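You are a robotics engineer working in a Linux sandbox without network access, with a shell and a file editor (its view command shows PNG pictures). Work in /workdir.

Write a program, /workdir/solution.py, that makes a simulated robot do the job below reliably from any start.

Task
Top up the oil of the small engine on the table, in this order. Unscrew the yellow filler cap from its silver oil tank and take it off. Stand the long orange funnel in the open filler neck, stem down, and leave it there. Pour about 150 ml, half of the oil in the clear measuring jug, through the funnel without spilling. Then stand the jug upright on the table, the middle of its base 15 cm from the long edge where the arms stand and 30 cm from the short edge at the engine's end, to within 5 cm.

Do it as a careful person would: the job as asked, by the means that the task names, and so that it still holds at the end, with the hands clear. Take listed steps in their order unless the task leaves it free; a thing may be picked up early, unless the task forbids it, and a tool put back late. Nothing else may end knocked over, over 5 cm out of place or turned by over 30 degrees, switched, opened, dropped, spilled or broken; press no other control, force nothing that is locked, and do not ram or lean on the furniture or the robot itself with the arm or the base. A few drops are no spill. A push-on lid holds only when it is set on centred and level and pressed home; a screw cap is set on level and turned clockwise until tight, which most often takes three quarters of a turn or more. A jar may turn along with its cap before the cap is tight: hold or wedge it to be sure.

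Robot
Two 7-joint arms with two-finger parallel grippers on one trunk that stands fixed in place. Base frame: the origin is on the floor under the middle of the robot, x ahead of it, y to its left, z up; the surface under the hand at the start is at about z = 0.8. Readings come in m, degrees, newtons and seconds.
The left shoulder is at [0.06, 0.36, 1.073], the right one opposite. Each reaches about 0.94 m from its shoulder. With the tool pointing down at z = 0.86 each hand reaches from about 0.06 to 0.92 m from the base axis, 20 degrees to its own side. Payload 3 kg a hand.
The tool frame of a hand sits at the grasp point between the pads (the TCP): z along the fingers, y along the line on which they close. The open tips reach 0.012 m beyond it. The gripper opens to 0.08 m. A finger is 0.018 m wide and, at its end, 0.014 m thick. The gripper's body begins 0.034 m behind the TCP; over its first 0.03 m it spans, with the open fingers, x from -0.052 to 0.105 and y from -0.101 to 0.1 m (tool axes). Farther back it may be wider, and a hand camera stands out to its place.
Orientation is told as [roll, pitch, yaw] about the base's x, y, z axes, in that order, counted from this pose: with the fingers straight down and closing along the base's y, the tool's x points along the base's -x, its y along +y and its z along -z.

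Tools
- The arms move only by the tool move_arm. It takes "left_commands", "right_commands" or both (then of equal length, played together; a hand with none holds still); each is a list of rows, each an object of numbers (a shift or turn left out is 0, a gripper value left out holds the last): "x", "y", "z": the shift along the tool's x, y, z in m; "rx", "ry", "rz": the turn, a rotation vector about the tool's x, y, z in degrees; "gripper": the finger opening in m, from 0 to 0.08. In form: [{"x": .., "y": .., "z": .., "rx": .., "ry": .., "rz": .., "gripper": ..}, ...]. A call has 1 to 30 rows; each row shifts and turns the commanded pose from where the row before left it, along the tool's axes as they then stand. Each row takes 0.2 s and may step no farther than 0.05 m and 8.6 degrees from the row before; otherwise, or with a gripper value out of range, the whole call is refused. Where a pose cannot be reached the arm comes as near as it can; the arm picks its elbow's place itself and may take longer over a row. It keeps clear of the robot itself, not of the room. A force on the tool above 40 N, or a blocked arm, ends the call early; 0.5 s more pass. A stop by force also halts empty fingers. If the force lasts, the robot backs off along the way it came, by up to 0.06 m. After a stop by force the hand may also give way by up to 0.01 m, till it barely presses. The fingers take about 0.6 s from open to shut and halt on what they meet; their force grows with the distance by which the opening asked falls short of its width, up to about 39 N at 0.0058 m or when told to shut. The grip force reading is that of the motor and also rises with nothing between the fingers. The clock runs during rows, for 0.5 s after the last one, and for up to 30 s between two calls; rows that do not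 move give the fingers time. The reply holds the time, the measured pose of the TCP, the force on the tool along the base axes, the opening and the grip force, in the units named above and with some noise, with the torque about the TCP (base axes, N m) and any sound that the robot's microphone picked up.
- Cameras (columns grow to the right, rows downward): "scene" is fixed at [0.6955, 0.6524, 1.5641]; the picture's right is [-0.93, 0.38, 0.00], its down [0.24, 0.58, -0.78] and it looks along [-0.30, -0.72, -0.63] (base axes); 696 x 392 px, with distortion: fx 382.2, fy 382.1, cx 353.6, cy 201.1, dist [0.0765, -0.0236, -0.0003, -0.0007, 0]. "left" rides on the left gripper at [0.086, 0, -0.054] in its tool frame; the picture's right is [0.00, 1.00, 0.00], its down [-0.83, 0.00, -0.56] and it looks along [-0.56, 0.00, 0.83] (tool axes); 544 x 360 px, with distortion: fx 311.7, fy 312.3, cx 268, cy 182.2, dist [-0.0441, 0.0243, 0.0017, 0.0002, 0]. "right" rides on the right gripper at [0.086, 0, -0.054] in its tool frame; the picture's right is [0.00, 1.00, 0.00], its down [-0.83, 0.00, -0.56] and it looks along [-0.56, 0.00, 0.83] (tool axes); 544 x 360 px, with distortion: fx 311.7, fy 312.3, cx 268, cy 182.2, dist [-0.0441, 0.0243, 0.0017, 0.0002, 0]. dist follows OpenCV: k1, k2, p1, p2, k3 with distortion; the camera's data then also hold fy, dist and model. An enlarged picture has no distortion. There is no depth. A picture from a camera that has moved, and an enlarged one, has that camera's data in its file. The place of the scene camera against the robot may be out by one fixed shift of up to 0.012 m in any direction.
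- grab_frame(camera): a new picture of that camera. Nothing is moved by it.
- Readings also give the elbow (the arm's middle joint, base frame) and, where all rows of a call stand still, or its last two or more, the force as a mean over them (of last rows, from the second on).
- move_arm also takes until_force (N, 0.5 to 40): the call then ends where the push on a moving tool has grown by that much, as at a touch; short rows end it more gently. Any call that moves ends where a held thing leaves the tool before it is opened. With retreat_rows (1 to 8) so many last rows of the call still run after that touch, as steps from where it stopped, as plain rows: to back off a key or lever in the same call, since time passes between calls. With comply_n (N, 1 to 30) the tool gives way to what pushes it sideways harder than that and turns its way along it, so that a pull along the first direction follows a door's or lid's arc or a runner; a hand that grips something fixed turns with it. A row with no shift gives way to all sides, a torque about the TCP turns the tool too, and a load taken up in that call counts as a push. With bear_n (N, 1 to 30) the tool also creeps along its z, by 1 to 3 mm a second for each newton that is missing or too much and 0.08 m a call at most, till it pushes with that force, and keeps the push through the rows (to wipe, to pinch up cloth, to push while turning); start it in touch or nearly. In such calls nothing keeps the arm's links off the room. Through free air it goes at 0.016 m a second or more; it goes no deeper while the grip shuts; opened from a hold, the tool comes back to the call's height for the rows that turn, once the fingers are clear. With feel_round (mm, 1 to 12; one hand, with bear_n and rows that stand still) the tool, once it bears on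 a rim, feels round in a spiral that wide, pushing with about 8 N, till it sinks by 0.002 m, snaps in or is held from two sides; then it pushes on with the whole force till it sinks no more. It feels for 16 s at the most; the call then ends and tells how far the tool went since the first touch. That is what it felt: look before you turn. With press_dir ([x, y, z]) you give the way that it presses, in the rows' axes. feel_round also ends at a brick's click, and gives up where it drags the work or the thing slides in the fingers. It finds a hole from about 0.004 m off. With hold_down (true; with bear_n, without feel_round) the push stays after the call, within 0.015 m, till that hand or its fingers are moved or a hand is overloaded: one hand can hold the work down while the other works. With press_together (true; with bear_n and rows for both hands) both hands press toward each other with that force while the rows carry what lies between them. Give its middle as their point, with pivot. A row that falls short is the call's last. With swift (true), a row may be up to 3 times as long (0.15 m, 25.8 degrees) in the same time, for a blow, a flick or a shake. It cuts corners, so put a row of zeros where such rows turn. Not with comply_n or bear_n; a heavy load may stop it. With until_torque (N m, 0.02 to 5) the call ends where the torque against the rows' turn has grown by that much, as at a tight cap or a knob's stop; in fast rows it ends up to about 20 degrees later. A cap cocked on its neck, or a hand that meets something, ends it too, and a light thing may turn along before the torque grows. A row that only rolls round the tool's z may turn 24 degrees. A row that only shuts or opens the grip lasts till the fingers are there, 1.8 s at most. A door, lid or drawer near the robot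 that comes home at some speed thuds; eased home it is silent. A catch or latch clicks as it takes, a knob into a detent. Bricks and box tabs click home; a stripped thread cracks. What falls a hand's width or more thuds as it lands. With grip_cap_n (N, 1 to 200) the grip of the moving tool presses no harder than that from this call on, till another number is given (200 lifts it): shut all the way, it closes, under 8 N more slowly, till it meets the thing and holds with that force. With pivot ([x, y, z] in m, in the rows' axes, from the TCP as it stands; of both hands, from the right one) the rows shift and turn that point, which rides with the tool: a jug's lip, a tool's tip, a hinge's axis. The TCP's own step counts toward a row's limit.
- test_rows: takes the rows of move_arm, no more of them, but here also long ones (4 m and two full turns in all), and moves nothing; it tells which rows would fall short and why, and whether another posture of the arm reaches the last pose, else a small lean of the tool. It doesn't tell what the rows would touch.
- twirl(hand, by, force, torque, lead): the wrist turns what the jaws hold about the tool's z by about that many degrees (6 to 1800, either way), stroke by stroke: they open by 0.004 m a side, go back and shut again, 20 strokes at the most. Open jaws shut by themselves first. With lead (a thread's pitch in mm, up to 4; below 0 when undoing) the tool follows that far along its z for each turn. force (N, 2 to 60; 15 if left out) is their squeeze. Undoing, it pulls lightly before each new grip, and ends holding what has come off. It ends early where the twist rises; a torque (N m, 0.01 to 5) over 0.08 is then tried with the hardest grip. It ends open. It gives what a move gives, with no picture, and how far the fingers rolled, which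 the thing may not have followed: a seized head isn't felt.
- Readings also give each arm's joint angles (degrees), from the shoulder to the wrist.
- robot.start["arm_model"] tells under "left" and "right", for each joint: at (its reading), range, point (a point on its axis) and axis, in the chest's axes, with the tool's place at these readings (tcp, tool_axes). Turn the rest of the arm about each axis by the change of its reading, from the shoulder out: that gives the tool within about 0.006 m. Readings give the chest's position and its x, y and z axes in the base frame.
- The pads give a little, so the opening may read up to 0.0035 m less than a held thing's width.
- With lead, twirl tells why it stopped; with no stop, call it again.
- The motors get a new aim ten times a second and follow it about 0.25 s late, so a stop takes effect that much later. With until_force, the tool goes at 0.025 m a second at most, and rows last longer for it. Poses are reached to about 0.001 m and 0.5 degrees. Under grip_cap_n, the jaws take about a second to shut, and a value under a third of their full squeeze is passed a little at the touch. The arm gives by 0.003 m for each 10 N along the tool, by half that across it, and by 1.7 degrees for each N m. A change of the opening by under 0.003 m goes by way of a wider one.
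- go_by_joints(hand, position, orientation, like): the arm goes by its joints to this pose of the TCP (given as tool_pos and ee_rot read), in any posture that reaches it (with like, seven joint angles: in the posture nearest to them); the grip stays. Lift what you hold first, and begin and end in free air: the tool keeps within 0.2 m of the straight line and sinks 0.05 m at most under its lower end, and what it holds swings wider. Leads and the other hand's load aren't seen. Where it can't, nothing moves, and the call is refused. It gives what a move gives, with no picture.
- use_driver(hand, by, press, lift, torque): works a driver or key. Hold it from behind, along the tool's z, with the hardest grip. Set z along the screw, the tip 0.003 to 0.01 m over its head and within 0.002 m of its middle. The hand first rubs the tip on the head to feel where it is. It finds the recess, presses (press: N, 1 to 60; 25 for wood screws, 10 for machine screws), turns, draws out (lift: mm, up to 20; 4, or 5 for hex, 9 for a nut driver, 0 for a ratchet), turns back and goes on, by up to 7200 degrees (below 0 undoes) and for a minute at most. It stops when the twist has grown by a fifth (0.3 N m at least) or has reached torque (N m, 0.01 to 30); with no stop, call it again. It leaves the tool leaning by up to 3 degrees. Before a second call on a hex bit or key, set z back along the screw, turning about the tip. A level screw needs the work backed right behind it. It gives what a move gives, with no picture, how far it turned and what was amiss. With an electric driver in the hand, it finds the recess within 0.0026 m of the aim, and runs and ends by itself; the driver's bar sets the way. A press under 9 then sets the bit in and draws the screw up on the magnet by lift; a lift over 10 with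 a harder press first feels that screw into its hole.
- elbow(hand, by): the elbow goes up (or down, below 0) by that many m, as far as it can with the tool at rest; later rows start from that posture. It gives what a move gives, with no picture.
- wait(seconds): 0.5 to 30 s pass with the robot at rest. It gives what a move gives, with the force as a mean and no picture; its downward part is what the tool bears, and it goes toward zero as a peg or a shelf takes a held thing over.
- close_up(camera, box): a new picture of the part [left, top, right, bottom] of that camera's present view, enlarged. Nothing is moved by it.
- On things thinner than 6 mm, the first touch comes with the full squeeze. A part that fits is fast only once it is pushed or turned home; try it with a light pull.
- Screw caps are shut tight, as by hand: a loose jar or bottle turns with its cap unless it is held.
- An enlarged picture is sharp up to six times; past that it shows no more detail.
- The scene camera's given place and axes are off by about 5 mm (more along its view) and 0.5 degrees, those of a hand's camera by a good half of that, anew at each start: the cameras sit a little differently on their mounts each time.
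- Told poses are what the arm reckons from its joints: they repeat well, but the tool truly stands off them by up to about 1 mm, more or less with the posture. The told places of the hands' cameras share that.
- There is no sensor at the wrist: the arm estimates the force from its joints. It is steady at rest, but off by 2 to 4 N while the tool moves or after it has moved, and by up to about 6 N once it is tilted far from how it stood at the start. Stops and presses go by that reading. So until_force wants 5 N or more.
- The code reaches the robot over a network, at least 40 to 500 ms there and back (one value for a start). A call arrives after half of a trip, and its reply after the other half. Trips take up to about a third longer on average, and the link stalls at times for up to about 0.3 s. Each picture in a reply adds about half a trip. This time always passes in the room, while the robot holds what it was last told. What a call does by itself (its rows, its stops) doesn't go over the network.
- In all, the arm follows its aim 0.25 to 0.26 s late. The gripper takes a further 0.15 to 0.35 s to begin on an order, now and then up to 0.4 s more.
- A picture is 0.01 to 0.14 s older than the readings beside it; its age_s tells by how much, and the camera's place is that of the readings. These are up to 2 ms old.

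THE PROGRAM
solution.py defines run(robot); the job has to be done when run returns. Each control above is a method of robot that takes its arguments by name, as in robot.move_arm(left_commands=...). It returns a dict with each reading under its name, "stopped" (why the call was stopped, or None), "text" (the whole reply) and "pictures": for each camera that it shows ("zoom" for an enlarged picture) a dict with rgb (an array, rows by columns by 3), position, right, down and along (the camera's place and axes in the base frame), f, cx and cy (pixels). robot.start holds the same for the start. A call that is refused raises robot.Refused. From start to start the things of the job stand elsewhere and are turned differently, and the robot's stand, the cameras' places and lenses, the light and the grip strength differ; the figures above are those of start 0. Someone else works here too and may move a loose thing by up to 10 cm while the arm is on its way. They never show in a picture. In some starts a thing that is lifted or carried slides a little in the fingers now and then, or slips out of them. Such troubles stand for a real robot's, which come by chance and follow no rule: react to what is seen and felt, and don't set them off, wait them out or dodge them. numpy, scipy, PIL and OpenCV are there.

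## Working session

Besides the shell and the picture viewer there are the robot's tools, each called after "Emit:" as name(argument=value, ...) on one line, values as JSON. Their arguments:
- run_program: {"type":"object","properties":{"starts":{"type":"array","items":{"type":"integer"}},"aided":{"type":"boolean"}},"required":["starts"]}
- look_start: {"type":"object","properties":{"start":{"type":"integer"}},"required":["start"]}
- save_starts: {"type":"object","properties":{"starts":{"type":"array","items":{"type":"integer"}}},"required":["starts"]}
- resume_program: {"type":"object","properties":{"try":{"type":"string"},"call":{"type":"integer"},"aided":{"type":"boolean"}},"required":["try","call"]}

Start 0 reads:
time: 0.0
left_tool_pos: [0.4716, 0.1129, 1.3648]
left_ee_rot: [0.0, 0.0, 0.0]
left_force: [0.0, 0.0, 0.0]
left_torque: [0.0, 0.0, 0.0]
left_opening: 0.08
left_grip_force: 0.1
left_joint angles: [24.3, -7.6, 5.9, 83.3, 0.8, 104.2, 30.4]
left_elbow: [0.092, 0.336, 1.3969]
right_tool_pos: [0.4746, -0.2918, 1.274]
right_ee_rot: [0.0, -0.1, 0.0]
right_force: [0.0, 0.0, 0.0]
right_torque: [0.0, 0.0, 0.0]
right_opening: 0.08
right_grip_force: 0.0
right_joint angles: [3.9, -23.8, 4.1, 113.3, 1.7, 90.3, 7.7]
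right_elbow: [0.0069, -0.3581, 1.3952]
chest position: [0.0001, 0.0, 1.0729]
chest axes: [[1.0, 0.0, 0.0], [0.0, 1.0, 0.0], [0.0, 0.0, 1.0]]
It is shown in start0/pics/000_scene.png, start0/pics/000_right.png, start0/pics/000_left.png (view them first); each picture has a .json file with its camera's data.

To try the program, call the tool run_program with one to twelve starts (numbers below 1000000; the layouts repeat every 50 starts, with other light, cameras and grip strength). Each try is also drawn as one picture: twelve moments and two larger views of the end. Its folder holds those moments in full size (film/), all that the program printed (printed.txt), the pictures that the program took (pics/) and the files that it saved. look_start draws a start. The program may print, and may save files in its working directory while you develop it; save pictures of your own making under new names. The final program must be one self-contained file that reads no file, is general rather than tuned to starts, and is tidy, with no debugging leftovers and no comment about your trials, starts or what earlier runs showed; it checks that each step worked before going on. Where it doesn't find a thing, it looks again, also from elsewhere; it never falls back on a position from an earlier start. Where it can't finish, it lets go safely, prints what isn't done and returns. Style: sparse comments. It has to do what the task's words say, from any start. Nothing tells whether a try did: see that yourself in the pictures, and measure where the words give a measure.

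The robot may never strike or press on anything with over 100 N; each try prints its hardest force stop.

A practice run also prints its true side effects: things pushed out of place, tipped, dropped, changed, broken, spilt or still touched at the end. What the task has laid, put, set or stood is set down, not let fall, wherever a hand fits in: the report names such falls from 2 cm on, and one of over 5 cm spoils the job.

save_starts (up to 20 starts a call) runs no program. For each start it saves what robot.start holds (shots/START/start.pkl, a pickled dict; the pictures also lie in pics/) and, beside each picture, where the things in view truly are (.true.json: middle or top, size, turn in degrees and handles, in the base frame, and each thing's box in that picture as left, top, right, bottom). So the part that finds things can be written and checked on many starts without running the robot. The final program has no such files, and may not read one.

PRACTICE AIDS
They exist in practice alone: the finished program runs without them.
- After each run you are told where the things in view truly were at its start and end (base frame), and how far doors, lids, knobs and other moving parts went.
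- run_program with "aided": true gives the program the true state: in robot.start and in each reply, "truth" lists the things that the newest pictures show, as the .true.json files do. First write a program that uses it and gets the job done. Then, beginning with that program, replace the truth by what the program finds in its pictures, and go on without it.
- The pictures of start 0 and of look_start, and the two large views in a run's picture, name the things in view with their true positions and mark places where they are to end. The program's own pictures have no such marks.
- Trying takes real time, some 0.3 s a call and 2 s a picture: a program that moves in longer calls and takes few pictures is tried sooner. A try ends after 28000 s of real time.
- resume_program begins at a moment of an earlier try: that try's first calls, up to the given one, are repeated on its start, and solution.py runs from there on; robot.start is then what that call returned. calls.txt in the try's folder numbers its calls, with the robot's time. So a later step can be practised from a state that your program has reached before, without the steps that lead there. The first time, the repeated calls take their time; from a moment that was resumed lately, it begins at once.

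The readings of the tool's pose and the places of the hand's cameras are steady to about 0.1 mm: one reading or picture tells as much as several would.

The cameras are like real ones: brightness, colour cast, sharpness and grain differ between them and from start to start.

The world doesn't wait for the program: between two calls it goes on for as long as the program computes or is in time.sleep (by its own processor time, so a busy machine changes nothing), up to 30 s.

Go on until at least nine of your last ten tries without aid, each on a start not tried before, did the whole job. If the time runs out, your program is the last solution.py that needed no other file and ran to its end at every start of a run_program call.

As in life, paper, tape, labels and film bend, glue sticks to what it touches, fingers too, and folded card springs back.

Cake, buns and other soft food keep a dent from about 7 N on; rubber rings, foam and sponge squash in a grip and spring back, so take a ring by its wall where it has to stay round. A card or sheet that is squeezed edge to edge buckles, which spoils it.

```bash
cd /workdir; ls -laR . | head -50; cat start0/pics/*.json; nproc; free -g; python3 -c "import numpy, scipy, cv2, PIL; print(numpy.__version__, scipy.__version__, cv2.__version__, PIL.__version__)"; python3 --version
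```

```text
.:
total 16
drwxr-xr-x  4 agent agent 4096 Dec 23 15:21 .
drwxr-xr-x 22 root  root  4096 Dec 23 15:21 ..
drwxr-xr-x  2 agent agent 4096 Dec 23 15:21 pics
drwxr-xr-x  3 agent agent 4096 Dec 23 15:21 start0

./pics:
total 8
drwxr-xr-x 2 agent agent 4096 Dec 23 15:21 .
drwxr-xr-x 4 agent agent 4096 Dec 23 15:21 ..

./start0:
total 12
drwxr-xr-x 3 agent agent 4096 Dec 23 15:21 .
drwxr-xr-x 4 agent agent 4096 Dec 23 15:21 ..
drwxr-xr-x 2 agent agent 4096 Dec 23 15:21 pics

./start0/pics:
total 1044
drwxr-xr-x 2 agent agent   4096 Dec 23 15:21 .
drwxr-xr-x 3 agent agent   4096 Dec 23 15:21 ..
-rw-r--r-- 1 agent agent    273 Jan  1  1970 000_left.json
-rw-r--r-- 1 agent agent 293787 Jan  1  1970 000_left.png
-rw-r--r-- 1 agent agent    271 Jan  1  1970 000_right.json
-rw-r--r-- 1 agent agent 317389 Jan  1  1970 000_right.png
-rw-r--r-- 1 agent agent    274 Jan  1  1970 000_scene.json
-rw-r--r-- 1 agent agent 433863 Jan  1  1970 000_scene.png
{"position": [0.3848, 0.1138, 1.4187], "right": [-0.0016, 1.0, 0.0008], "down": [0.8269, 0.0009, 0.5623], "along": [0.5623, 0.0015, -0.8269], "f": 311.7, "cx": 268.0, "cy": 182.2, "fy": 312.3, "dist": [-0.0441, 0.0243, 0.0017, 0.0002, 0], "model": "radial", "age_s": 0.049}{"position": [0.3889, -0.292, 1.327], "right": [-0.0003, 1.0, 0.0016], "down": [0.8257, -0.0006, 0.564], "along": [0.564, 0.0014, -0.8257], "f": 311.7, "cx": 268.0, "cy": 182.2, "fy": 312.3, "dist": [-0.0441, 0.0243, 0.0017, 0.0002, 0], "model": "radial", "age_s": 0.043}{"position": [0.6955, 0.6524, 1.5641], "right": [-0.925, 0.38, 0.0], "down": [0.2383, 0.5802, -0.7788], "along": [-0.296, -0.7204, -0.6272], "f": 382.2, "cx": 353.6, "cy": 201.1, "fy": 382.1, "dist": [0.0765, -0.0236, -0.0003, -0.0007, 0], "model": "radial", "age_s": 0.053}2
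               total        used        free      shared  buff/cache   available
Mem:               3           0           3           0           0           3
Swap:              0           0           0
2.3.5 1.16.1 4.12.0 12.3.0
Python 3.13.15
```

View /workdir/start0/pics/000_scene.png

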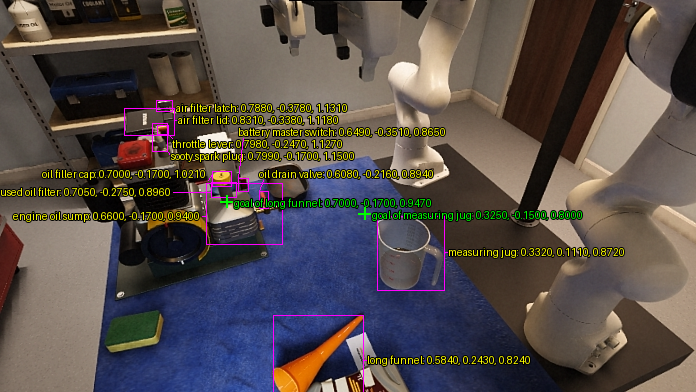

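View /workdir/start0/pics/000_right.png

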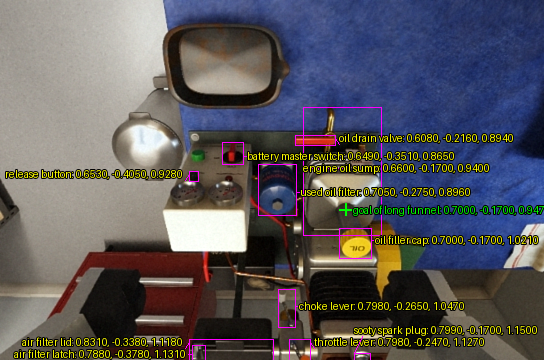

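View /workdir/start0/pics/000_left.png

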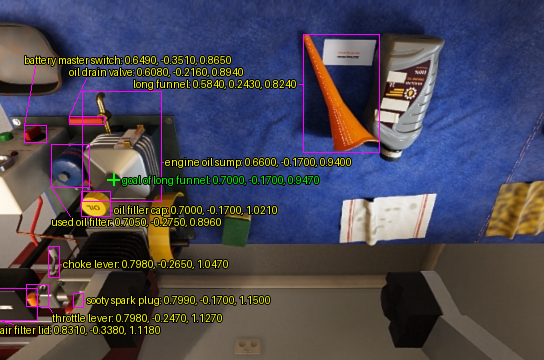

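Emit:
save_starts(starts=[0,1,2,3,4,5,6,7,8,9,10,11,12,13,14,15,16,17,18,19])

```text
shots/0: start.pkl, pics/000_scene.true.json, pics/000_right.true.json, pics/000_left.true.json
shots/1: start.pkl, pics/000_scene.true.json, pics/000_right.true.json, pics/000_left.true.json
shots/2: start.pkl, pics/000_scene.true.json, pics/000_right.true.json, pics/000_left.true.json
shots/3: start.pkl, pics/000_scene.true.json, pics/000_right.true.json, pics/000_left.true.json
shots/4: start.pkl, pics/000_scene.true.json, pics/000_right.true.json, pics/000_left.true.json
shots/5: start.pkl, pics/000_scene.true.json, pics/000_right.true.json, pics/000_left.true.json
shots/6: start.pkl, pics/000_scene.true.json, pics/000_right.true.json, pics/000_left.true.json
shots/7: start.pkl, pics/000_scene.true.json, pics/000_right.true.json, pics/000_left.true.json
shots/8: start.pkl, pics/000_scene.true.json, pics/000_right.true.json, pics/000_left.true.json
shots/9: start.pkl, pics/000_scene.true.json, pics/000_right.true.json, pics/000_left.true.json
shots/10: start.pkl, pics/000_scene.true.json, pics/000_right.true.json, pics/000_left.true.json
shots/11: start.pkl, pics/000_scene.true.json, pics/000_right.true.json, pics/000_left.true.json
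shots/12: start.pkl, pics/000_scene.true.json, pics/000_right.true.json, pics/000_left.true.json
shots/13: start.pkl, pics/000_scene.true.json, pics/000_right.true.json, pics/000_left.true.json
shots/14: start.pkl, pics/000_scene.true.json, pics/000_right.true.json, pics/000_left.true.json
shots/15: start.pkl, pics/000_scene.true.json, pics/000_right.true.json, pics/000_left.true.json
shots/16: start.pkl, pics/000_scene.true.json, pics/000_right.true.json, pics/000_left.true.json
shots/17: start.pkl, pics/000_scene.true.json, pics/000_right.true.json, pics/000_left.true.json
shots/18: start.pkl, pics/000_scene.true.json, pics/000_right.true.json, pics/000_left.true.json
shots/19: start.pkl, pics/000_scene.true.json, pics/000_right.true.json, pics/000_left.true.json
```

```bash
cd /workdir; ls shots/0/pics; python3 - <<'E'
import pickle, json, numpy as np
s=pickle.load(open('shots/0/start.pkl','rb'))
for k,v in s.items():
    if k=='pictures':
        for c,p in v.items():
            print(c,{a:(b if a!='rgb' else b.shape) for a,b in p.items()})
    else: print(k,':',v)
print(open('shots/0/pics/000_scene.true.json').read())
E
```

```text
000_left.json
000_left.png
000_left.true.json
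000_right.json
000_right.png
000_right.true.json
000_scene.json
000_scene.png
000_scene.true.json
stopped : None
text : time: 0.0
left_tool_pos: [0.4716, 0.1129, 1.3648]
left_ee_rot: [0.0, 0.0, 0.0]
left_force: [0.0, 0.0, 0.0]
left_torque: [0.0, 0.0, 0.0]
left_opening: 0.08
left_grip_force: 0.1
left_joint angles: [24.3, -7.6, 5.9, 83.3, 0.8, 104.2, 30.4]
left_elbow: [0.092, 0.336, 1.3969]
right_tool_pos: [0.4746, -0.2918, 1.274]
right_ee_rot: [0.0, -0.1, 0.0]
right_force: [0.0, 0.0, 0.0]
right_torque: [0.0, 0.0, 0.0]
right_opening: 0.08
right_grip_force: 0.0
right_joint angles: [3.9, -23.8, 4.1, 113.3, 1.7, 90.3, 7.7]
right_elbow: [0.0069, -0.3581, 1.3952]
chest position: [0.0001, 0.0, 1.0729]
chest axes: [[1.0, 0.0, 0.0], [0.0, 1.0, 0.0], [0.0, 0.0, 1.0]]
time : 0.0
left_tool_pos : [0.4716, 0.1129, 1.3648]
left_ee_rot : [0.0, 0.0, 0.0]
left_force : [0.0, 0.0, 0.0]
left_torque : [0.0, 0.0, 0.0]
left_opening : 0.08
left_grip_force : 0.1
left_joint angles : [24.3, -7.6, 5.9, 83.3, 0.8, 104.2, 30.4]
left_elbow : [0.092, 0.336, 1.3969]
right_tool_pos : [0.4746, -0.2918, 1.274]
right_ee_rot : [0.0, -0.1, 0.0]
right_force : [0.0, 0.0, 0.0]
right_torque : [0.0, 0.0, 0.0]
right_opening : 0.08
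right_grip_force : 0.0
right_joint angles : [3.9, -23.8, 4.1, 113.3, 1.7, 90.3, 7.7]
right_elbow : [0.0069, -0.3581, 1.3952]
chest position : [0.0001, 0.0, 1.0729]
chest axes : [[1.0, 0.0, 0.0], [0.0, 1.0, 0.0], [0.0, 0.0, 1.0]]
scene {'position': array([0.6955, 0.6524, 1.5641]), 'right': array([-0.925,  0.38 ,  0.   ]), 'down': array([ 0.2383,  0.5802, -0.7788]), 'along': array([-0.296 , -0.7204, -0.6272]), 'f': 382.2, 'cx': 353.6, 'cy': 201.1, 'fy': 382.1, 'dist': array([ 0.0765, -0.0236, -0.0003, -0.0007,  0.    ]), 'model': 'radial', 'age_s': 0.053, 'rgb': (392, 696, 3)}
right {'position': array([ 0.3889, -0.292 ,  1.327 ]), 'right': array([-3.0e-04,  1.0e+00,  1.6e-03]), 'down': array([ 8.257e-01, -6.000e-04,  5.640e-01]), 'along': array([ 0.564 ,  0.0014, -0.8257]), 'f': 311.7, 'cx': 268.0, 'cy': 182.2, 'fy': 312.3, 'dist': array([-0.0441,  0.0243,  0.0017,  0.0002,  0.    ]), 'model': 'radial', 'age_s': 0.043, 'rgb': (360, 544, 3)}
left {'position': array([0.3848, 0.1138, 1.4187]), 'right': array([-1.6e-03,  1.0e+00,  8.0e-04]), 'down': array([0.8269, 0.0009, 0.5623]), 'along': array([ 0.5623,  0.0015, -0.8269]), 'f': 311.7, 'cx': 268.0, 'cy': 182.2, 'fy': 312.3, 'dist': array([-0.0441,  0.0243,  0.0017,  0.0002,  0.    ]), 'model': 'radial', 'age_s': 0.049, 'rgb': (360, 544, 3)}
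arm_model : {'left': {'at': [24.25, -7.61, 5.93, 83.31, 0.8, 104.24, 30.37], 'range': [[-164.0, 164.0], [-99.0, 99.0], [-164.0, 164.0], [6.0, 174.0], [-164.0, 164.0], [-33.0, 179.0], [-209.0, 119.0]], 'point': [[0.06, 0.36, 0.0], [0.06, 0.36, 0.0], [0.0218, 0.3772, 0.3132], [0.0925, 0.336, 0.3241], [0.3956, 0.1573, 0.4986], [0.3956, 0.1573, 0.4986], [0.4716, 0.1129, 0.3917]], 'axis': [[0.0, 0.0, -1.0], [0.4107, 0.9118, 0.0], [0.1208, -0.0544, -0.9912], [0.502, 0.8648, 0.0137], [-0.8365, 0.4895, -0.2463], [0.505, 0.8631, 0.0002], [-0.0004, 0.0, 1.0]], 'slides': [False, False, False, False, False, False, False], 'tcp': [0.4716, 0.1129, 0.2917], 'tool_axes': [[-1.0, -0.0007, -0.0004], [-0.0007, 1.0, 0.0], [0.0004, 0.0, -1.0]]}, 'right': {'at': [3.92, -23.82, 4.14, 113.32, 1.68, 90.31, 7.73], 'range': [[-164.0, 164.0], [-99.0, 99.0], [-164.0, 164.0], [6.0, 174.0], [-164.0, 164.0], [-33.0, 179.0], [-209.0, 119.0]], 'point': [[0.06, -0.36, 0.0], [0.06, -0.36, 0.0], [-0.0673, -0.3687, 0.2891], [0.0074, -0.3576, 0.3223], [0.3869, -0.3037, 0.4078], [0.3869, -0.3037, 0.4078], [0.4744, -0.2919, 0.301]], 'axis': [[0.0, 0.0, 1.0], [-0.0683, 0.9977, 0.0], [-0.4029, -0.0276, 0.9148], [-0.1341, 0.9905, -0.0292], [0.9909, 0.1343, 0.0078], [-0.1343, 0.9909, 0.0002], [0.0023, 0.0005, -1.0]], 'slides': [False, False, False, False, False, False, False], 'tcp': [0.4746, -0.2918, 0.201], 'tool_axes': [[-1.0, 0.0001, -0.0023], [0.0001, 1.0, 0.0005], [0.0023, 0.0005, -1.0]]}}
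{"time_s": 0.0, "things": [{"name": "engine oil sump", "centre": [0.66, -0.17, 0.94], "size": [0.112, 0.192, 0.175], "yaw": -90.0, "tilt": 0, "foot_top_z": [0.852, 1.027], "box": [206, 183, 282, 244]}, {"name": "long funnel", "centre": [0.584, 0.243, 0.824], "size": [0.092, 0.08, 0.242], "yaw": 118.0, "tilt": 81, "foot_top_z": [0.766, 0.882], "box": [273, 315, 363, 402]}, {"name": "oil filler neck", "top": [0.7, -0.17, 0.947], "size": [0.022, 0.022], "yaw": -90.0}, {"name": "measuring jug", "centre": [0.332, 0.111, 0.872], "size": [0.173, 0.12, 0.145], "yaw": 122.0, "tilt": 0, "foot_top_z": [0.8, 0.945], "handles": [[0.29, 0.18, 0.88]], "box": [377, 216, 444, 290]}, {"name": "table front strip", "top": [0.305, 0.35, 0.8], "size": [1.24, 0.23], "yaw": -90.0}, {"name": "air filter latch", "centre": [0.788, -0.378, 1.131], "handles": [[0.785, -0.378, 1.134]], "moves": "turns", "axis": [0.0, 0.0, -1.0], "pivot": [0.785, -0.378, 1.121], "now": 0.0, "shut_open": [0.0, 90.0], "box": [156, 100, 172, 111]}, {"name": "oil filler cap", "centre": [0.7, -0.17, 1.021], "size": [0.039, 0.039, 0.018], "yaw": -90.0, "tilt": 0, "foot_top_z": [1.012, 1.03], "box": [212, 171, 231, 186]}, {"name": "throttle lever", "centre": [0.798, -0.247, 1.127], "handles": [[0.792, -0.243, 1.136]], "moves": "turns", "axis": [1.0, 0.0, 0.0], "pivot": [0.809, -0.256, 1.102], "now": -0.0, "shut_open": [0.0, 40.0], "box": [157, 125, 168, 134]}, {"name": "sooty spark plug", "centre": [0.799, -0.17, 1.15], "size": [0.018, 0.018, 0.072], "yaw": -90.0, "tilt": 0, "foot_top_z": [1.114, 1.186], "box": [152, 123, 167, 151]}, {"name": "air filter lid", "centre": [0.831, -0.338, 1.118], "handles": [[0.778, -0.338, 1.119]], "moves": "turns", "axis": [0.0, 1.0, 0.0], "pivot": [0.877, -0.338, 1.116], "now": -0.0, "shut_open":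 [0.0, 105.0], "box": [124, 108, 174, 135]}, {"name": "choke lever", "centre": [0.798, -0.265, 1.047], "handles": [[0.792, -0.269, 1.038]], "moves": "turns", "axis": [-1.0, 0.0, 0.0], "pivot": [0.809, -0.256, 1.072], "now": -0.0, "shut_open": [0.0, 40.0]}, {"name": "release button", "centre": [0.653, -0.405, 0.928], "handles": [[0.646, -0.405, 0.928]], "moves": "slides", "axis": [1.0, 0.0, 0.0], "now": -0.0, "shut_open": [0.0, 0.004]}, {"name": "oil drain valve", "centre": [0.608, -0.216, 0.894], "handles": [[0.608, -0.234, 0.894]], "moves": "turns", "axis": [0.0, 0.0, -1.0], "pivot": [0.608, -0.194, 0.884], "now": 0.0, "shut_open": [0.0, 90.0], "box": [259, 191, 268, 208]}, {"name": "used oil filter", "centre": [0.705, -0.275, 0.896], "size": [0.067, 0.067, 0.076], "yaw": -90.0, "tilt": 0, "foot_top_z": [0.858, 0.934], "box": [211, 182, 236, 197]}, {"name": "battery master switch", "centre": [0.649, -0.351, 0.865], "handles": [[0.644, -0.351, 0.864]], "moves": "turns", "axis": [1.0, 0.0, 0.0], "pivot": [0.658, -0.351, 0.864], "now": 0.0, "shut_open": [0.0, 90.0], "box": [238, 178, 248, 191]}]}
```

Emit:
save_starts(starts=[20,21,22,23,24,25,26,27,28,29])

```text
shots/20: start.pkl, pics/000_scene.true.json, pics/000_right.true.json, pics/000_left.true.json
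shots/21: start.pkl, pics/000_scene.true.json, pics/000_right.true.json, pics/000_left.true.json
shots/22: start.pkl, pics/000_scene.true.json, pics/000_right.true.json, pics/000_left.true.json
shots/23: start.pkl, pics/000_scene.true.json, pics/000_right.true.json, pics/000_left.true.json
shots/24: start.pkl, pics/000_scene.true.json, pics/000_right.true.json, pics/000_left.true.json
shots/25: start.pkl, pics/000_scene.true.json, pics/000_right.true.json, pics/000_left.true.json
shots/26: start.pkl, pics/000_scene.true.json, pics/000_right.true.json, pics/000_left.true.json
shots/27: start.pkl, pics/000_scene.true.json, pics/000_right.true.json, pics/000_left.true.json
shots/28: start.pkl, pics/000_scene.true.json, pics/000_right.true.json, pics/000_left.true.json
shots/29: start.pkl, pics/000_scene.true.json, pics/000_right.true.json, pics/000_left.true.json
```

```bash
cd /workdir; mkdir -p dev view; cat > dev/summ.py <<'E'
import pickle, json, numpy as np, glob
for i in range(30):
    s=pickle.load(open(f'shots/{i}/start.pkl','rb'))
    th={}
    for c in ('scene','left','right'):
        for t in json.load(open(f'shots/{i}/pics/000_{c}.true.json'))['things']:
            th.setdefault(t['name'],t)
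    def g(n,*ks):
        t=th.get(n)
        return [t.get(k) for k in ks] if t else None
    print(i,'cap',g('oil filler cap','centre','size','yaw'),'neck',g('oil filler neck','top','size'),'sump',g('engine oil sump','centre','size'))
    print('   fun',g('long funnel','centre','size','yaw','tilt','foot_top_z'),'jug',g('measuring jug','centre','size','yaw','handles'))
    print('   strip',g('table front strip','top','size','yaw'),'scene',s['pictures']['scene']['position'],s['pictures']['scene']['along'],'L',s['left_tool_pos'],'R',s['right_tool_pos'], s['chest position'])
E
python3 dev/summ.py
python3 - <<'E'
from PIL import Image
import pickle
for k in range(5):
    W=Image.new('RGB',(696*2,392*3))
    for j in range(6):
        i=k*6+j
        s=pickle.load(open(f'/workdir/shots/{i}/start.pkl','rb'))
        W.paste(Image.fromarray(s['pictures']['scene']['rgb']),((j%2)*696,(j//2)*392))
    W.save(f'/workdir/view/sc{k}.png')
E
```

```text
0 cap [[0.7, -0.17, 1.021], [0.039, 0.039, 0.018], -90.0] neck [[0.7, -0.17, 0.947], [0.022, 0.022]] sump [[0.66, -0.17, 0.94], [0.112, 0.192, 0.175]]
   fun [[0.584, 0.243, 0.824], [0.092, 0.08, 0.242], 118.0, 81, [0.766, 0.882]] jug [[0.332, 0.111, 0.872], [0.173, 0.12, 0.145], 122.0, [[0.29, 0.18, 0.88]]]
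   strip [[0.305, 0.35, 0.8], [1.24, 0.23], -90.0] scene [0.6955 0.6524 1.5641] [-0.296  -0.7204 -0.6272] L [0.4716, 0.1129, 1.3648] R [0.4746, -0.2918, 1.274] [0.0001, 0.0, 1.0729]
1 cap [[0.7, -0.32, 1.021], [0.039, 0.039, 0.018], -90.0] neck [[0.7, -0.32, 0.947], [0.022, 0.022]] sump [[0.66, -0.32, 0.94], [0.112, 0.192, 0.175]]
   fun [[0.584, 0.093, 0.824], [0.092, 0.08, 0.242], 118.0, 81, [0.766, 0.882]] jug [[0.382, -0.237, 0.872], [0.173, 0.12, 0.145], -100.0, [[0.368, -0.317, 0.88]]]
   strip [[0.305, 0.2, 0.8], [1.24, 0.23], -90.0] scene [1.3012 0.4438 2.2787] [-0.5198 -0.3611 -0.7742] L [0.41, -0.0125, 1.3498] R [0.4454, -0.4197, 1.3009] [0.0001, -0.0001, 1.0731]
2 cap [[0.7, -0.17, 1.021], [0.039, 0.039, 0.018], -90.0] neck [[0.7, -0.17, 0.947], [0.022, 0.022]] sump [[0.66, -0.17, 0.94], [0.112, 0.192, 0.175]]
   fun [[0.584, 0.243, 0.824], [0.092, 0.08, 0.242], 118.0, 81, [0.766, 0.882]] jug [[0.312, 0.028, 0.872], [0.173, 0.12, 0.145], -124.0, [[0.267, -0.039, 0.88]]]
   strip [[0.305, 0.35, 0.8], [1.24, 0.23], -90.0] scene [0.8746 0.3702 1.7144] [-0.4168 -0.4363 -0.7975] L [0.5711, 0.2235, 1.3272] R [0.5606, -0.2449, 1.2939] [-0.0, 0.0, 1.0732]
3 cap [[0.8, -0.17, 1.021], [0.039, 0.039, 0.018], -90.0] neck [[0.8, -0.17, 0.947], [0.022, 0.022]] sump [[0.76, -0.17, 0.94], [0.112, 0.192, 0.175]]
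   fun [[0.684, 0.242, 0.824], [0.092, 0.08, 0.242], 118.0, 81, [0.766, 0.882]] jug [[0.485, -0.012, 0.872], [0.173, 0.12, 0.145], 145.0, [[0.419, 0.034, 0.88]]]
   strip [[0.405, 0.35, 0.8], [1.24, 0.23], -90.0] scene [0.6457 0.6681 1.6057] [-0.109  -0.7152 -0.6904] L [0.4659, 0.1355, 1.3526] R [0.6025, -0.3159, 1.316] [-0.0, -0.0001, 1.073]
4 cap [[0.7, -0.17, 1.021], [0.039, 0.039, 0.018], -90.0] neck [[0.7, -0.17, 0.947], [0.022, 0.022]] sump [[0.66, -0.17, 0.94], [0.112, 0.192, 0.175]]
   fun [[0.584, 0.243, 0.824], [0.092, 0.08, 0.242], 118.0, 81, [0.766, 0.882]] jug [[0.291, 0.218, 0.872], [0.173, 0.12, 0.145], -145.0, [[0.225, 0.171, 0.88]]]
   strip None scene [0.2257 0.7785 1.4807] [ 0.1931 -0.8324 -0.5195] L [0.5789, 0.2248, 1.3249] R [0.5433, -0.2753, 1.2612] [0.0003, 0.0, 1.0729]
5 cap [[0.7, -0.32, 1.021], [0.039, 0.039, 0.018], -90.0] neck [[0.7, -0.32, 0.947], [0.022, 0.022]] sump [[0.66, -0.32, 0.94], [0.112, 0.192, 0.175]]
   fun [[0.584, 0.093, 0.824], [0.092, 0.08, 0.242], 118.0, 81, [0.766, 0.882]] jug [[0.401, -0.218, 0.872], [0.173, 0.12, 0.145], -139.0, [[0.34, -0.27, 0.88]]]
   strip [[0.305, 0.2, 0.8], [1.24, 0.23], -90.0] scene [ 0.148  -0.784   1.5485] [ 0.3876  0.7308 -0.5619] L [0.4845, -0.0044, 1.2956] R [0.4325, -0.4339, 1.355] [0.0, 0.0, 1.0731]
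6 cap [[0.7, -0.32, 1.021], [0.039, 0.039, 0.018], -90.0] neck [[0.7, -0.32, 0.947], [0.022, 0.022]] sump [[0.66, -0.32, 0.94], [0.112, 0.192, 0.175]]
   fun [[0.584, 0.093, 0.824], [0.092, 0.08, 0.242], 118.0, 81, [0.766, 0.882]] jug [[0.426, -0.161, 0.872], [0.173, 0.12, 0.145], 32.0, [[0.495, -0.119, 0.88]]]
   strip [[0.305, 0.2, 0.8], [1.24, 0.23], -90.0] scene [ 0.6295 -0.8142  1.5467] [-0.1506  0.8015 -0.5787] L [0.4853, -0.0115, 1.279] R [0.4412, -0.4622, 1.3418] [-0.0, -0.0001, 1.0731]
7 cap [[0.7, -0.27, 1.021], [0.039, 0.039, 0.018], -90.0] neck [[0.7, -0.27, 0.947], [0.022, 0.022]] sump [[0.66, -0.27, 0.94], [0.112, 0.192, 0.175]]
   fun [[0.584, 0.143, 0.824], [0.092, 0.08, 0.242], 118.0, 81, [0.766, 0.882]] jug [[0.302, -0.074, 0.872], [0.173, 0.12, 0.145], -93.0, [[0.299, -0.154, 0.88]]]
   strip [[0.305, 0.25, 0.8], [1.24, 0.23], -90.0] scene [ 0.8691 -0.2708  1.7857] [-0.4911  0.127  -0.8618] L [0.4844, 0.0185, 1.2997] R [0.5176, -0.4435, 1.3208] [-0.0001, 0.0, 1.0731]
8 cap [[0.75, -0.22, 1.021], [0.039, 0.039, 0.018], -90.0] neck [[0.75, -0.22, 0.947], [0.022, 0.022]] sump [[0.71, -0.22, 0.94], [0.112, 0.192, 0.175]]
   fun [[0.634, 0.193, 0.824], [0.092, 0.08, 0.242], 118.0, 81, [0.766, 0.882]] jug [[0.359, -0.013, 0.872], [0.173, 0.12, 0.145], -129.0, [[0.308, -0.076, 0.88]]]
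   strip [[0.355, 0.3, 0.8], [1.24, 0.23], -90.0] scene [ 0.9825 -0.0646  1.7838] [-0.5219 -0.0692 -0.8502] L [0.5285, 0.1329, 1.2805] R [0.5449, -0.3838, 1.3605] [0.0, 0.0001, 1.0729]
9 cap [[0.75, -0.22, 1.021], [0.039, 0.039, 0.018], -90.0] neck [[0.75, -0.22, 0.947], [0.022, 0.022]] sump [[0.71, -0.22, 0.94], [0.112, 0.192, 0.175]]
   fun [[0.634, 0.192, 0.824], [0.092, 0.08, 0.242], 118.0, 81, [0.766, 0.882]] jug [[0.409, -0.019, 0.872], [0.173, 0.12, 0.145], 156.0, [[0.335, 0.014, 0.88]]]
   strip [[0.355, 0.3, 0.8], [1.24, 0.23], -90.0] scene [ 0.1578 -0.6883  1.5043] [ 0.3977  0.7775 -0.4872] L [0.4752, 0.0965, 1.3585] R [0.4327, -0.2956, 1.3134] [0.0, -0.0002, 1.0732]
10 cap [[0.7, -0.27, 1.021], [0.039, 0.039, 0.018], -90.0] neck [[0.7, -0.27, 0.947], [0.022, 0.022]] sump [[0.66, -0.27, 0.94], [0.112, 0.192, 0.175]]
   fun [[0.584, 0.143, 0.824], [0.092, 0.08, 0.242], 118.0, 81, [0.766, 0.882]] jug [[0.25, -0.016, 0.872], [0.173, 0.12, 0.145], 164.0, [[0.173, 0.006, 0.88]]]
   strip [[0.305, 0.25, 0.8], [1.24, 0.23], -90.0] scene [0.8789 0.7213 1.8797] [-0.3719 -0.638  -0.6743] L [0.525, 0.0183, 1.2597] R [0.4282, -0.3507, 1.3179] [-0.0002, -0.0, 1.073]
11 cap [[0.75, -0.27, 1.021], [0.039, 0.039, 0.018], -90.0] neck [[0.75, -0.27, 0.947], [0.022, 0.022]] sump [[0.71, -0.27, 0.94], [0.112, 0.192, 0.175]]
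   fun [[0.634, 0.142, 0.824], [0.092, 0.08, 0.242], 118.0, 81, [0.766, 0.882]] jug [[0.312, -0.038, 0.872], [0.173, 0.12, 0.145], 94.0, [[0.307, 0.042, 0.88]]]
   strip [[0.355, 0.25, 0.8], [1.24, 0.23], -90.0] scene [0.7439 0.4839 1.645 ] [-0.3042 -0.6407 -0.7049] L [0.4101, 0.0223, 1.3424] R [0.4791, -0.4082, 1.272] [0.0001, -0.0003, 1.073]
12 cap [[0.7, -0.07, 1.021], [0.039, 0.039, 0.018], -90.0] neck [[0.7, -0.07, 0.947], [0.022, 0.022]] sump [[0.66, -0.07, 0.94], [0.112, 0.192, 0.175]]
   fun [[0.584, 0.343, 0.824], [0.092, 0.08, 0.242], 118.0, 81, [0.766, 0.882]] jug [[0.333, 0.055, 0.872], [0.173, 0.12, 0.145], -15.0, [[0.411, 0.034, 0.88]]]
   strip [[0.305, 0.45, 0.8], [1.24, 0.23], -90.0] scene [0.7221 0.6889 1.5858] [-0.2799 -0.694  -0.6634] L [0.4807, 0.1794, 1.2991] R [0.5136, -0.2291, 1.2741] [0.0001, -0.0, 1.073]
13 cap [[0.7, -0.17, 1.021], [0.039, 0.039, 0.018], -90.0] neck [[0.7, -0.17, 0.947], [0.022, 0.022]] sump [[0.66, -0.17, 0.94], [0.112, 0.192, 0.175]]
   fun [[0.584, 0.243, 0.824], [0.092, 0.08, 0.242], 118.0, 81, [0.766, 0.882]] jug [[0.319, 0.227, 0.872], [0.173, 0.12, 0.145], 26.0, [[0.391, 0.262, 0.88]]]
   strip [[0.305, 0.35, 0.8], [1.24, 0.23], -90.0] scene [1.0384 0.3621 1.5699] [-0.6544 -0.4155 -0.6318] L [0.5429, 0.2423, 1.3355] R [0.5004, -0.2235, 1.3237] [0.0001, 0.0, 1.0731]
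14 cap [[0.7, -0.22, 1.021], [0.039, 0.039, 0.018], -90.0] neck [[0.7, -0.22, 0.947], [0.022, 0.022]] sump [[0.66, -0.22, 0.94], [0.112, 0.192, 0.175]]
   fun [[0.584, 0.193, 0.824], [0.092, 0.08, 0.242], 118.0, 81, [0.766, 0.882]] jug [[0.29, 0.031, 0.872], [0.173, 0.12, 0.145], 122.0, [[0.248, 0.099, 0.88]]]
   strip [[0.305, 0.3, 0.8], [1.24, 0.23], -90.0] scene [ 0.7507 -0.6551  1.5147] [-0.4165  0.7106 -0.567 ] L [0.4698, 0.1203, 1.3223] R [0.4369, -0.2926, 1.3051] [0.0002, 0.0, 1.073]
15 cap [[0.75, -0.22, 1.021], [0.039, 0.039, 0.018], -90.0] neck [[0.75, -0.22, 0.947], [0.022, 0.022]] sump [[0.71, -0.22, 0.94], [0.112, 0.192, 0.175]]
   fun [[0.634, 0.192, 0.824], [0.092, 0.08, 0.242], 118.0, 81, [0.766, 0.882]] jug [[0.357, 0.016, 0.872], [0.173, 0.12, 0.145], -32.0, [[0.425, -0.027, 0.88]]]
   strip [[0.355, 0.3, 0.8], [1.24, 0.23], -90.0] scene [ 0.1157 -0.9644  1.7665] [ 0.2882  0.7631 -0.5784] L [0.4688, 0.1247, 1.2657] R [0.4771, -0.364, 1.2975] [0.0001, -0.0, 1.073]
16 cap [[0.7, -0.27, 1.021], [0.039, 0.039, 0.018], -90.0] neck [[0.7, -0.27, 0.947], [0.022, 0.022]] sump [[0.66, -0.27, 0.94], [0.112, 0.192, 0.175]]
   fun [[0.584, 0.143, 0.824], [0.092, 0.08, 0.242], 118.0, 81, [0.766, 0.882]] jug [[0.297, -0.105, 0.872], [0.173, 0.12, 0.145], 144.0, [[0.232, -0.058, 0.88]]]
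   strip [[0.305, 0.25, 0.8], [1.24, 0.23], -90.0] scene [ 0.7374 -0.699   1.5298] [-0.3797  0.6849 -0.6218] L [0.5591, 0.0233, 1.2598] R [0.4238, -0.3306, 1.3601] [-0.0001, 0.0, 1.0731]
17 cap [[0.7, -0.32, 1.021], [0.039, 0.039, 0.018], -90.0] neck [[0.7, -0.32, 0.947], [0.022, 0.022]] sump [[0.66, -0.32, 0.94], [0.112, 0.192, 0.175]]
   fun [[0.584, 0.093, 0.824], [0.092, 0.08, 0.242], 118.0, 81, [0.766, 0.882]] jug [[0.267, -0.131, 0.872], [0.173, 0.12, 0.145], -108.0, [[0.242, -0.207, 0.88]]]
   strip [[0.305, 0.2, 0.8], [1.24, 0.23], -90.0] scene [1.1865 0.3311 1.871 ] [-0.6047 -0.3964 -0.6908] L [0.335, -0.0216, 1.3518] R [0.5069, -0.4484, 1.3485] [0.0, -0.0001, 1.0729]
18 cap None neck [[0.75, -0.32, 0.947], [0.022, 0.022]] sump [[0.71, -0.32, 0.94], [0.112, 0.192, 0.175]]
   fun [[0.634, 0.093, 0.824], [0.092, 0.08, 0.242], 118.0, 81, [0.766, 0.882]] jug [[0.399, 0.102, 0.872], [0.173, 0.12, 0.145], 72.0, [[0.424, 0.178, 0.88]]]
   strip [[0.355, 0.2, 0.8], [1.24, 0.23], -90.0] scene [1.0008 0.4099 2.0192] [-0.4367 -0.4325 -0.7889] L [0.5415, 0.1121, 1.2928] R [0.4225, -0.4059, 1.323] [0.0, -0.0, 1.0731]
19 cap [[0.7, -0.32, 1.021], [0.039, 0.039, 0.018], -90.0] neck [[0.7, -0.32, 0.947], [0.022, 0.022]] sump [[0.66, -0.32, 0.94], [0.112, 0.192, 0.175]]
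   fun [[0.584, 0.093, 0.824], [0.092, 0.08, 0.242], 118.0, 81, [0.766, 0.882]] jug [[0.425, -0.197, 0.872], [0.173, 0.12, 0.145], 116.0, [[0.39, -0.125, 0.88]]]
   strip [[0.305, 0.2, 0.8], [1.24, 0.23], -90.0] scene [ 0.6511 -0.5409  1.7622] [-0.2023  0.4478 -0.871 ] L [0.4847, 0.0195, 1.3096] R [0.3612, -0.4173, 1.2697] [0.0001, -0.0, 1.0732]
20 cap [[0.75, -0.27, 1.021], [0.039, 0.039, 0.018], -90.0] neck [[0.75, -0.27, 0.947], [0.022, 0.022]] sump [[0.71, -0.27, 0.94], [0.112, 0.192, 0.175]]
   fun [[0.634, 0.143, 0.824], [0.092, 0.08, 0.242], 118.0, 81, [0.766, 0.882]] jug [[0.398, -0.118, 0.872], [0.173, 0.12, 0.145], 105.0, [[0.377, -0.04, 0.88]]]
   strip [[0.355, 0.25, 0.8], [1.24, 0.23], -90.0] scene [0.3465 0.5779 1.611 ] [ 0.1134 -0.7325 -0.6712] L [0.4843, 0.0252, 1.3194] R [0.5626, -0.3838, 1.2635] [0.0001, -0.0002, 1.073]
21 cap [[0.75, -0.22, 1.021], [0.039, 0.039, 0.018], -90.0] neck [[0.75, -0.22, 0.947], [0.022, 0.022]] sump [[0.71, -0.22, 0.94], [0.112, 0.192, 0.175]]
   fun [[0.634, 0.193, 0.824], [0.092, 0.08, 0.242], 118.0, 81, [0.766, 0.882]] jug [[0.375, 0.131, 0.872], [0.173, 0.12, 0.145], -158.0, [[0.301, 0.101, 0.88]]]
   strip [[0.355, 0.3, 0.8], [1.24, 0.23], -90.0] scene [0.7648 0.6938 1.5234] [-0.3416 -0.7785 -0.5266] L [0.5063, 0.1566, 1.3293] R [0.448, -0.2549, 1.3535] [-0.0001, -0.0002, 1.0731]
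22 cap [[0.75, -0.22, 1.021], [0.039, 0.039, 0.018], -90.0] neck [[0.75, -0.22, 0.947], [0.022, 0.022]] sump [[0.71, -0.22, 0.94], [0.112, 0.192, 0.175]]
   fun [[0.634, 0.193, 0.824], [0.092, 0.08, 0.242], 118.0, 81, [0.766, 0.882]] jug [[0.445, -0.102, 0.872], [0.173, 0.12, 0.145], -159.0, [[0.371, -0.132, 0.88]]]
   strip [[0.355, 0.3, 0.8], [1.24, 0.23], -90.0] scene [ 1.0213 -0.0583  1.7074] [-0.5924  0.0083 -0.8056] L [0.5694, 0.1603, 1.3131] R [0.4627, -0.3006, 1.2804] [-0.0001, 0.0, 1.0728]
23 cap [[0.75, -0.27, 1.021], [0.039, 0.039, 0.018], -90.0] neck [[0.75, -0.27, 0.947], [0.022, 0.022]] sump [[0.71, -0.27, 0.94], [0.112, 0.192, 0.175]]
   fun [[0.634, 0.142, 0.824], [0.092, 0.08, 0.242], 118.0, 81, [0.766, 0.882]] jug [[0.462, -0.227, 0.872], [0.173, 0.12, 0.145], -73.0, [[0.486, -0.304, 0.88]]]
   strip [[0.355, 0.25, 0.8], [1.24, 0.23], -90.0] scene [0.3323 0.5249 1.6582] [ 0.1346 -0.7028 -0.6986] L [0.4099, 0.0232, 1.3307] R [0.5736, -0.3954, 1.3042] [-0.0001, 0.0001, 1.0731]
24 cap [[0.7, -0.32, 1.021], [0.039, 0.039, 0.018], -90.0] neck [[0.7, -0.32, 0.947], [0.022, 0.022]] sump [[0.66, -0.32, 0.94], [0.112, 0.192, 0.175]]
   fun [[0.584, 0.093, 0.824], [0.092, 0.08, 0.242], 118.0, 81, [0.766, 0.882]] jug [[0.378, -0.156, 0.872], [0.173, 0.12, 0.145], -142.0, [[0.315, -0.205, 0.88]]]
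   strip [[0.305, 0.2, 0.8], [1.24, 0.23], -90.0] scene [1.0893 0.2201 1.4991] [-0.7109 -0.4185 -0.5653] L [0.4847, -0.0005, 1.277] R [0.3831, -0.364, 1.2709] [0.0002, 0.0001, 1.073]
25 cap None neck [[0.75, -0.32, 0.947], [0.022, 0.022]] sump [[0.71, -0.32, 0.94], [0.112, 0.192, 0.175]]
   fun [[0.634, 0.092, 0.824], [0.092, 0.08, 0.242], 118.0, 81, [0.766, 0.882]] jug [[0.303, -0.091, 0.872], [0.173, 0.12, 0.145], 46.0, [[0.359, -0.033, 0.88]]]
   strip [[0.355, 0.2, 0.8], [1.24, 0.23], -90.0] scene [ 1.0039 -0.0855  1.7105] [-0.5861 -0.0973 -0.8044] L [0.4791, 0.0779, 1.2947] R [0.4448, -0.4625, 1.3291] [0.0002, 0.0001, 1.0729]
26 cap [[0.7, -0.17, 1.021], [0.039, 0.039, 0.018], -90.0] neck [[0.7, -0.17, 0.947], [0.022, 0.022]] sump [[0.66, -0.17, 0.94], [0.112, 0.192, 0.175]]
   fun [[0.584, 0.243, 0.824], [0.092, 0.08, 0.242], 118.0, 81, [0.766, 0.882]] jug [[0.312, 0.067, 0.872], [0.173, 0.12, 0.145], -101.0, [[0.296, -0.012, 0.88]]]
   strip [[0.305, 0.35, 0.8], [1.24, 0.23], -90.0] scene [0.7977 0.5591 1.6253] [-0.3772 -0.6259 -0.6826] L [0.5098, 0.1536, 1.2749] R [0.5651, -0.2632, 1.3176] [0.0001, -0.0, 1.0732]
27 cap None neck [[0.7, -0.32, 0.947], [0.022, 0.022]] sump [[0.66, -0.32, 0.94], [0.112, 0.192, 0.175]]
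   fun [[0.584, 0.093, 0.824], [0.092, 0.08, 0.242], 118.0, 81, [0.766, 0.882]] jug [[0.252, 0.033, 0.872], [0.173, 0.12, 0.145], -17.0, [[0.329, 0.01, 0.88]]]
   strip [[0.305, 0.2, 0.8], [1.24, 0.23], -90.0] scene [ 0.0999 -0.769   1.6033] [ 0.3355  0.731  -0.5942] L [0.5439, 0.0622, 1.2717] R [0.3926, -0.4129, 1.345] [-0.0, -0.0001, 1.0729]
28 cap [[0.7, -0.27, 1.021], [0.039, 0.039, 0.018], -90.0] neck [[0.7, -0.27, 0.947], [0.022, 0.022]] sump [[0.66, -0.27, 0.94], [0.112, 0.192, 0.175]]
   fun [[0.584, 0.143, 0.824], [0.092, 0.08, 0.242], 118.0, 81, [0.766, 0.882]] jug [[0.314, -0.095, 0.872], [0.173, 0.12, 0.145], 148.0, [[0.246, -0.052, 0.88]]]
   strip [[0.305, 0.25, 0.8], [1.24, 0.23], -90.0] scene [0.9443 0.0964 1.7028] [-0.5558 -0.2431 -0.795 ] L [0.536, 0.1108, 1.2822] R [0.4711, -0.3847, 1.3298] [-0.0, 0.0001, 1.073]
29 cap [[0.75, -0.22, 1.021], [0.039, 0.039, 0.018], -90.0] neck [[0.75, -0.22, 0.947], [0.022, 0.022]] sump [[0.71, -0.22, 0.94], [0.112, 0.192, 0.175]]
   fun [[0.634, 0.193, 0.824], [0.092, 0.08, 0.242], 118.0, 81, [0.766, 0.882]] jug [[0.406, 0.097, 0.872], [0.173, 0.12, 0.145], 94.0, [[0.401, 0.177, 0.88]]]
   strip [[0.355, 0.3, 0.8], [1.24, 0.23], -90.0] scene [0.4264 0.706  1.5341] [ 0.0118 -0.8043 -0.5942] L [0.4925, 0.1496, 1.288] R [0.5008, -0.32, 1.3511] [0.0, -0.0001, 1.0729]
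```

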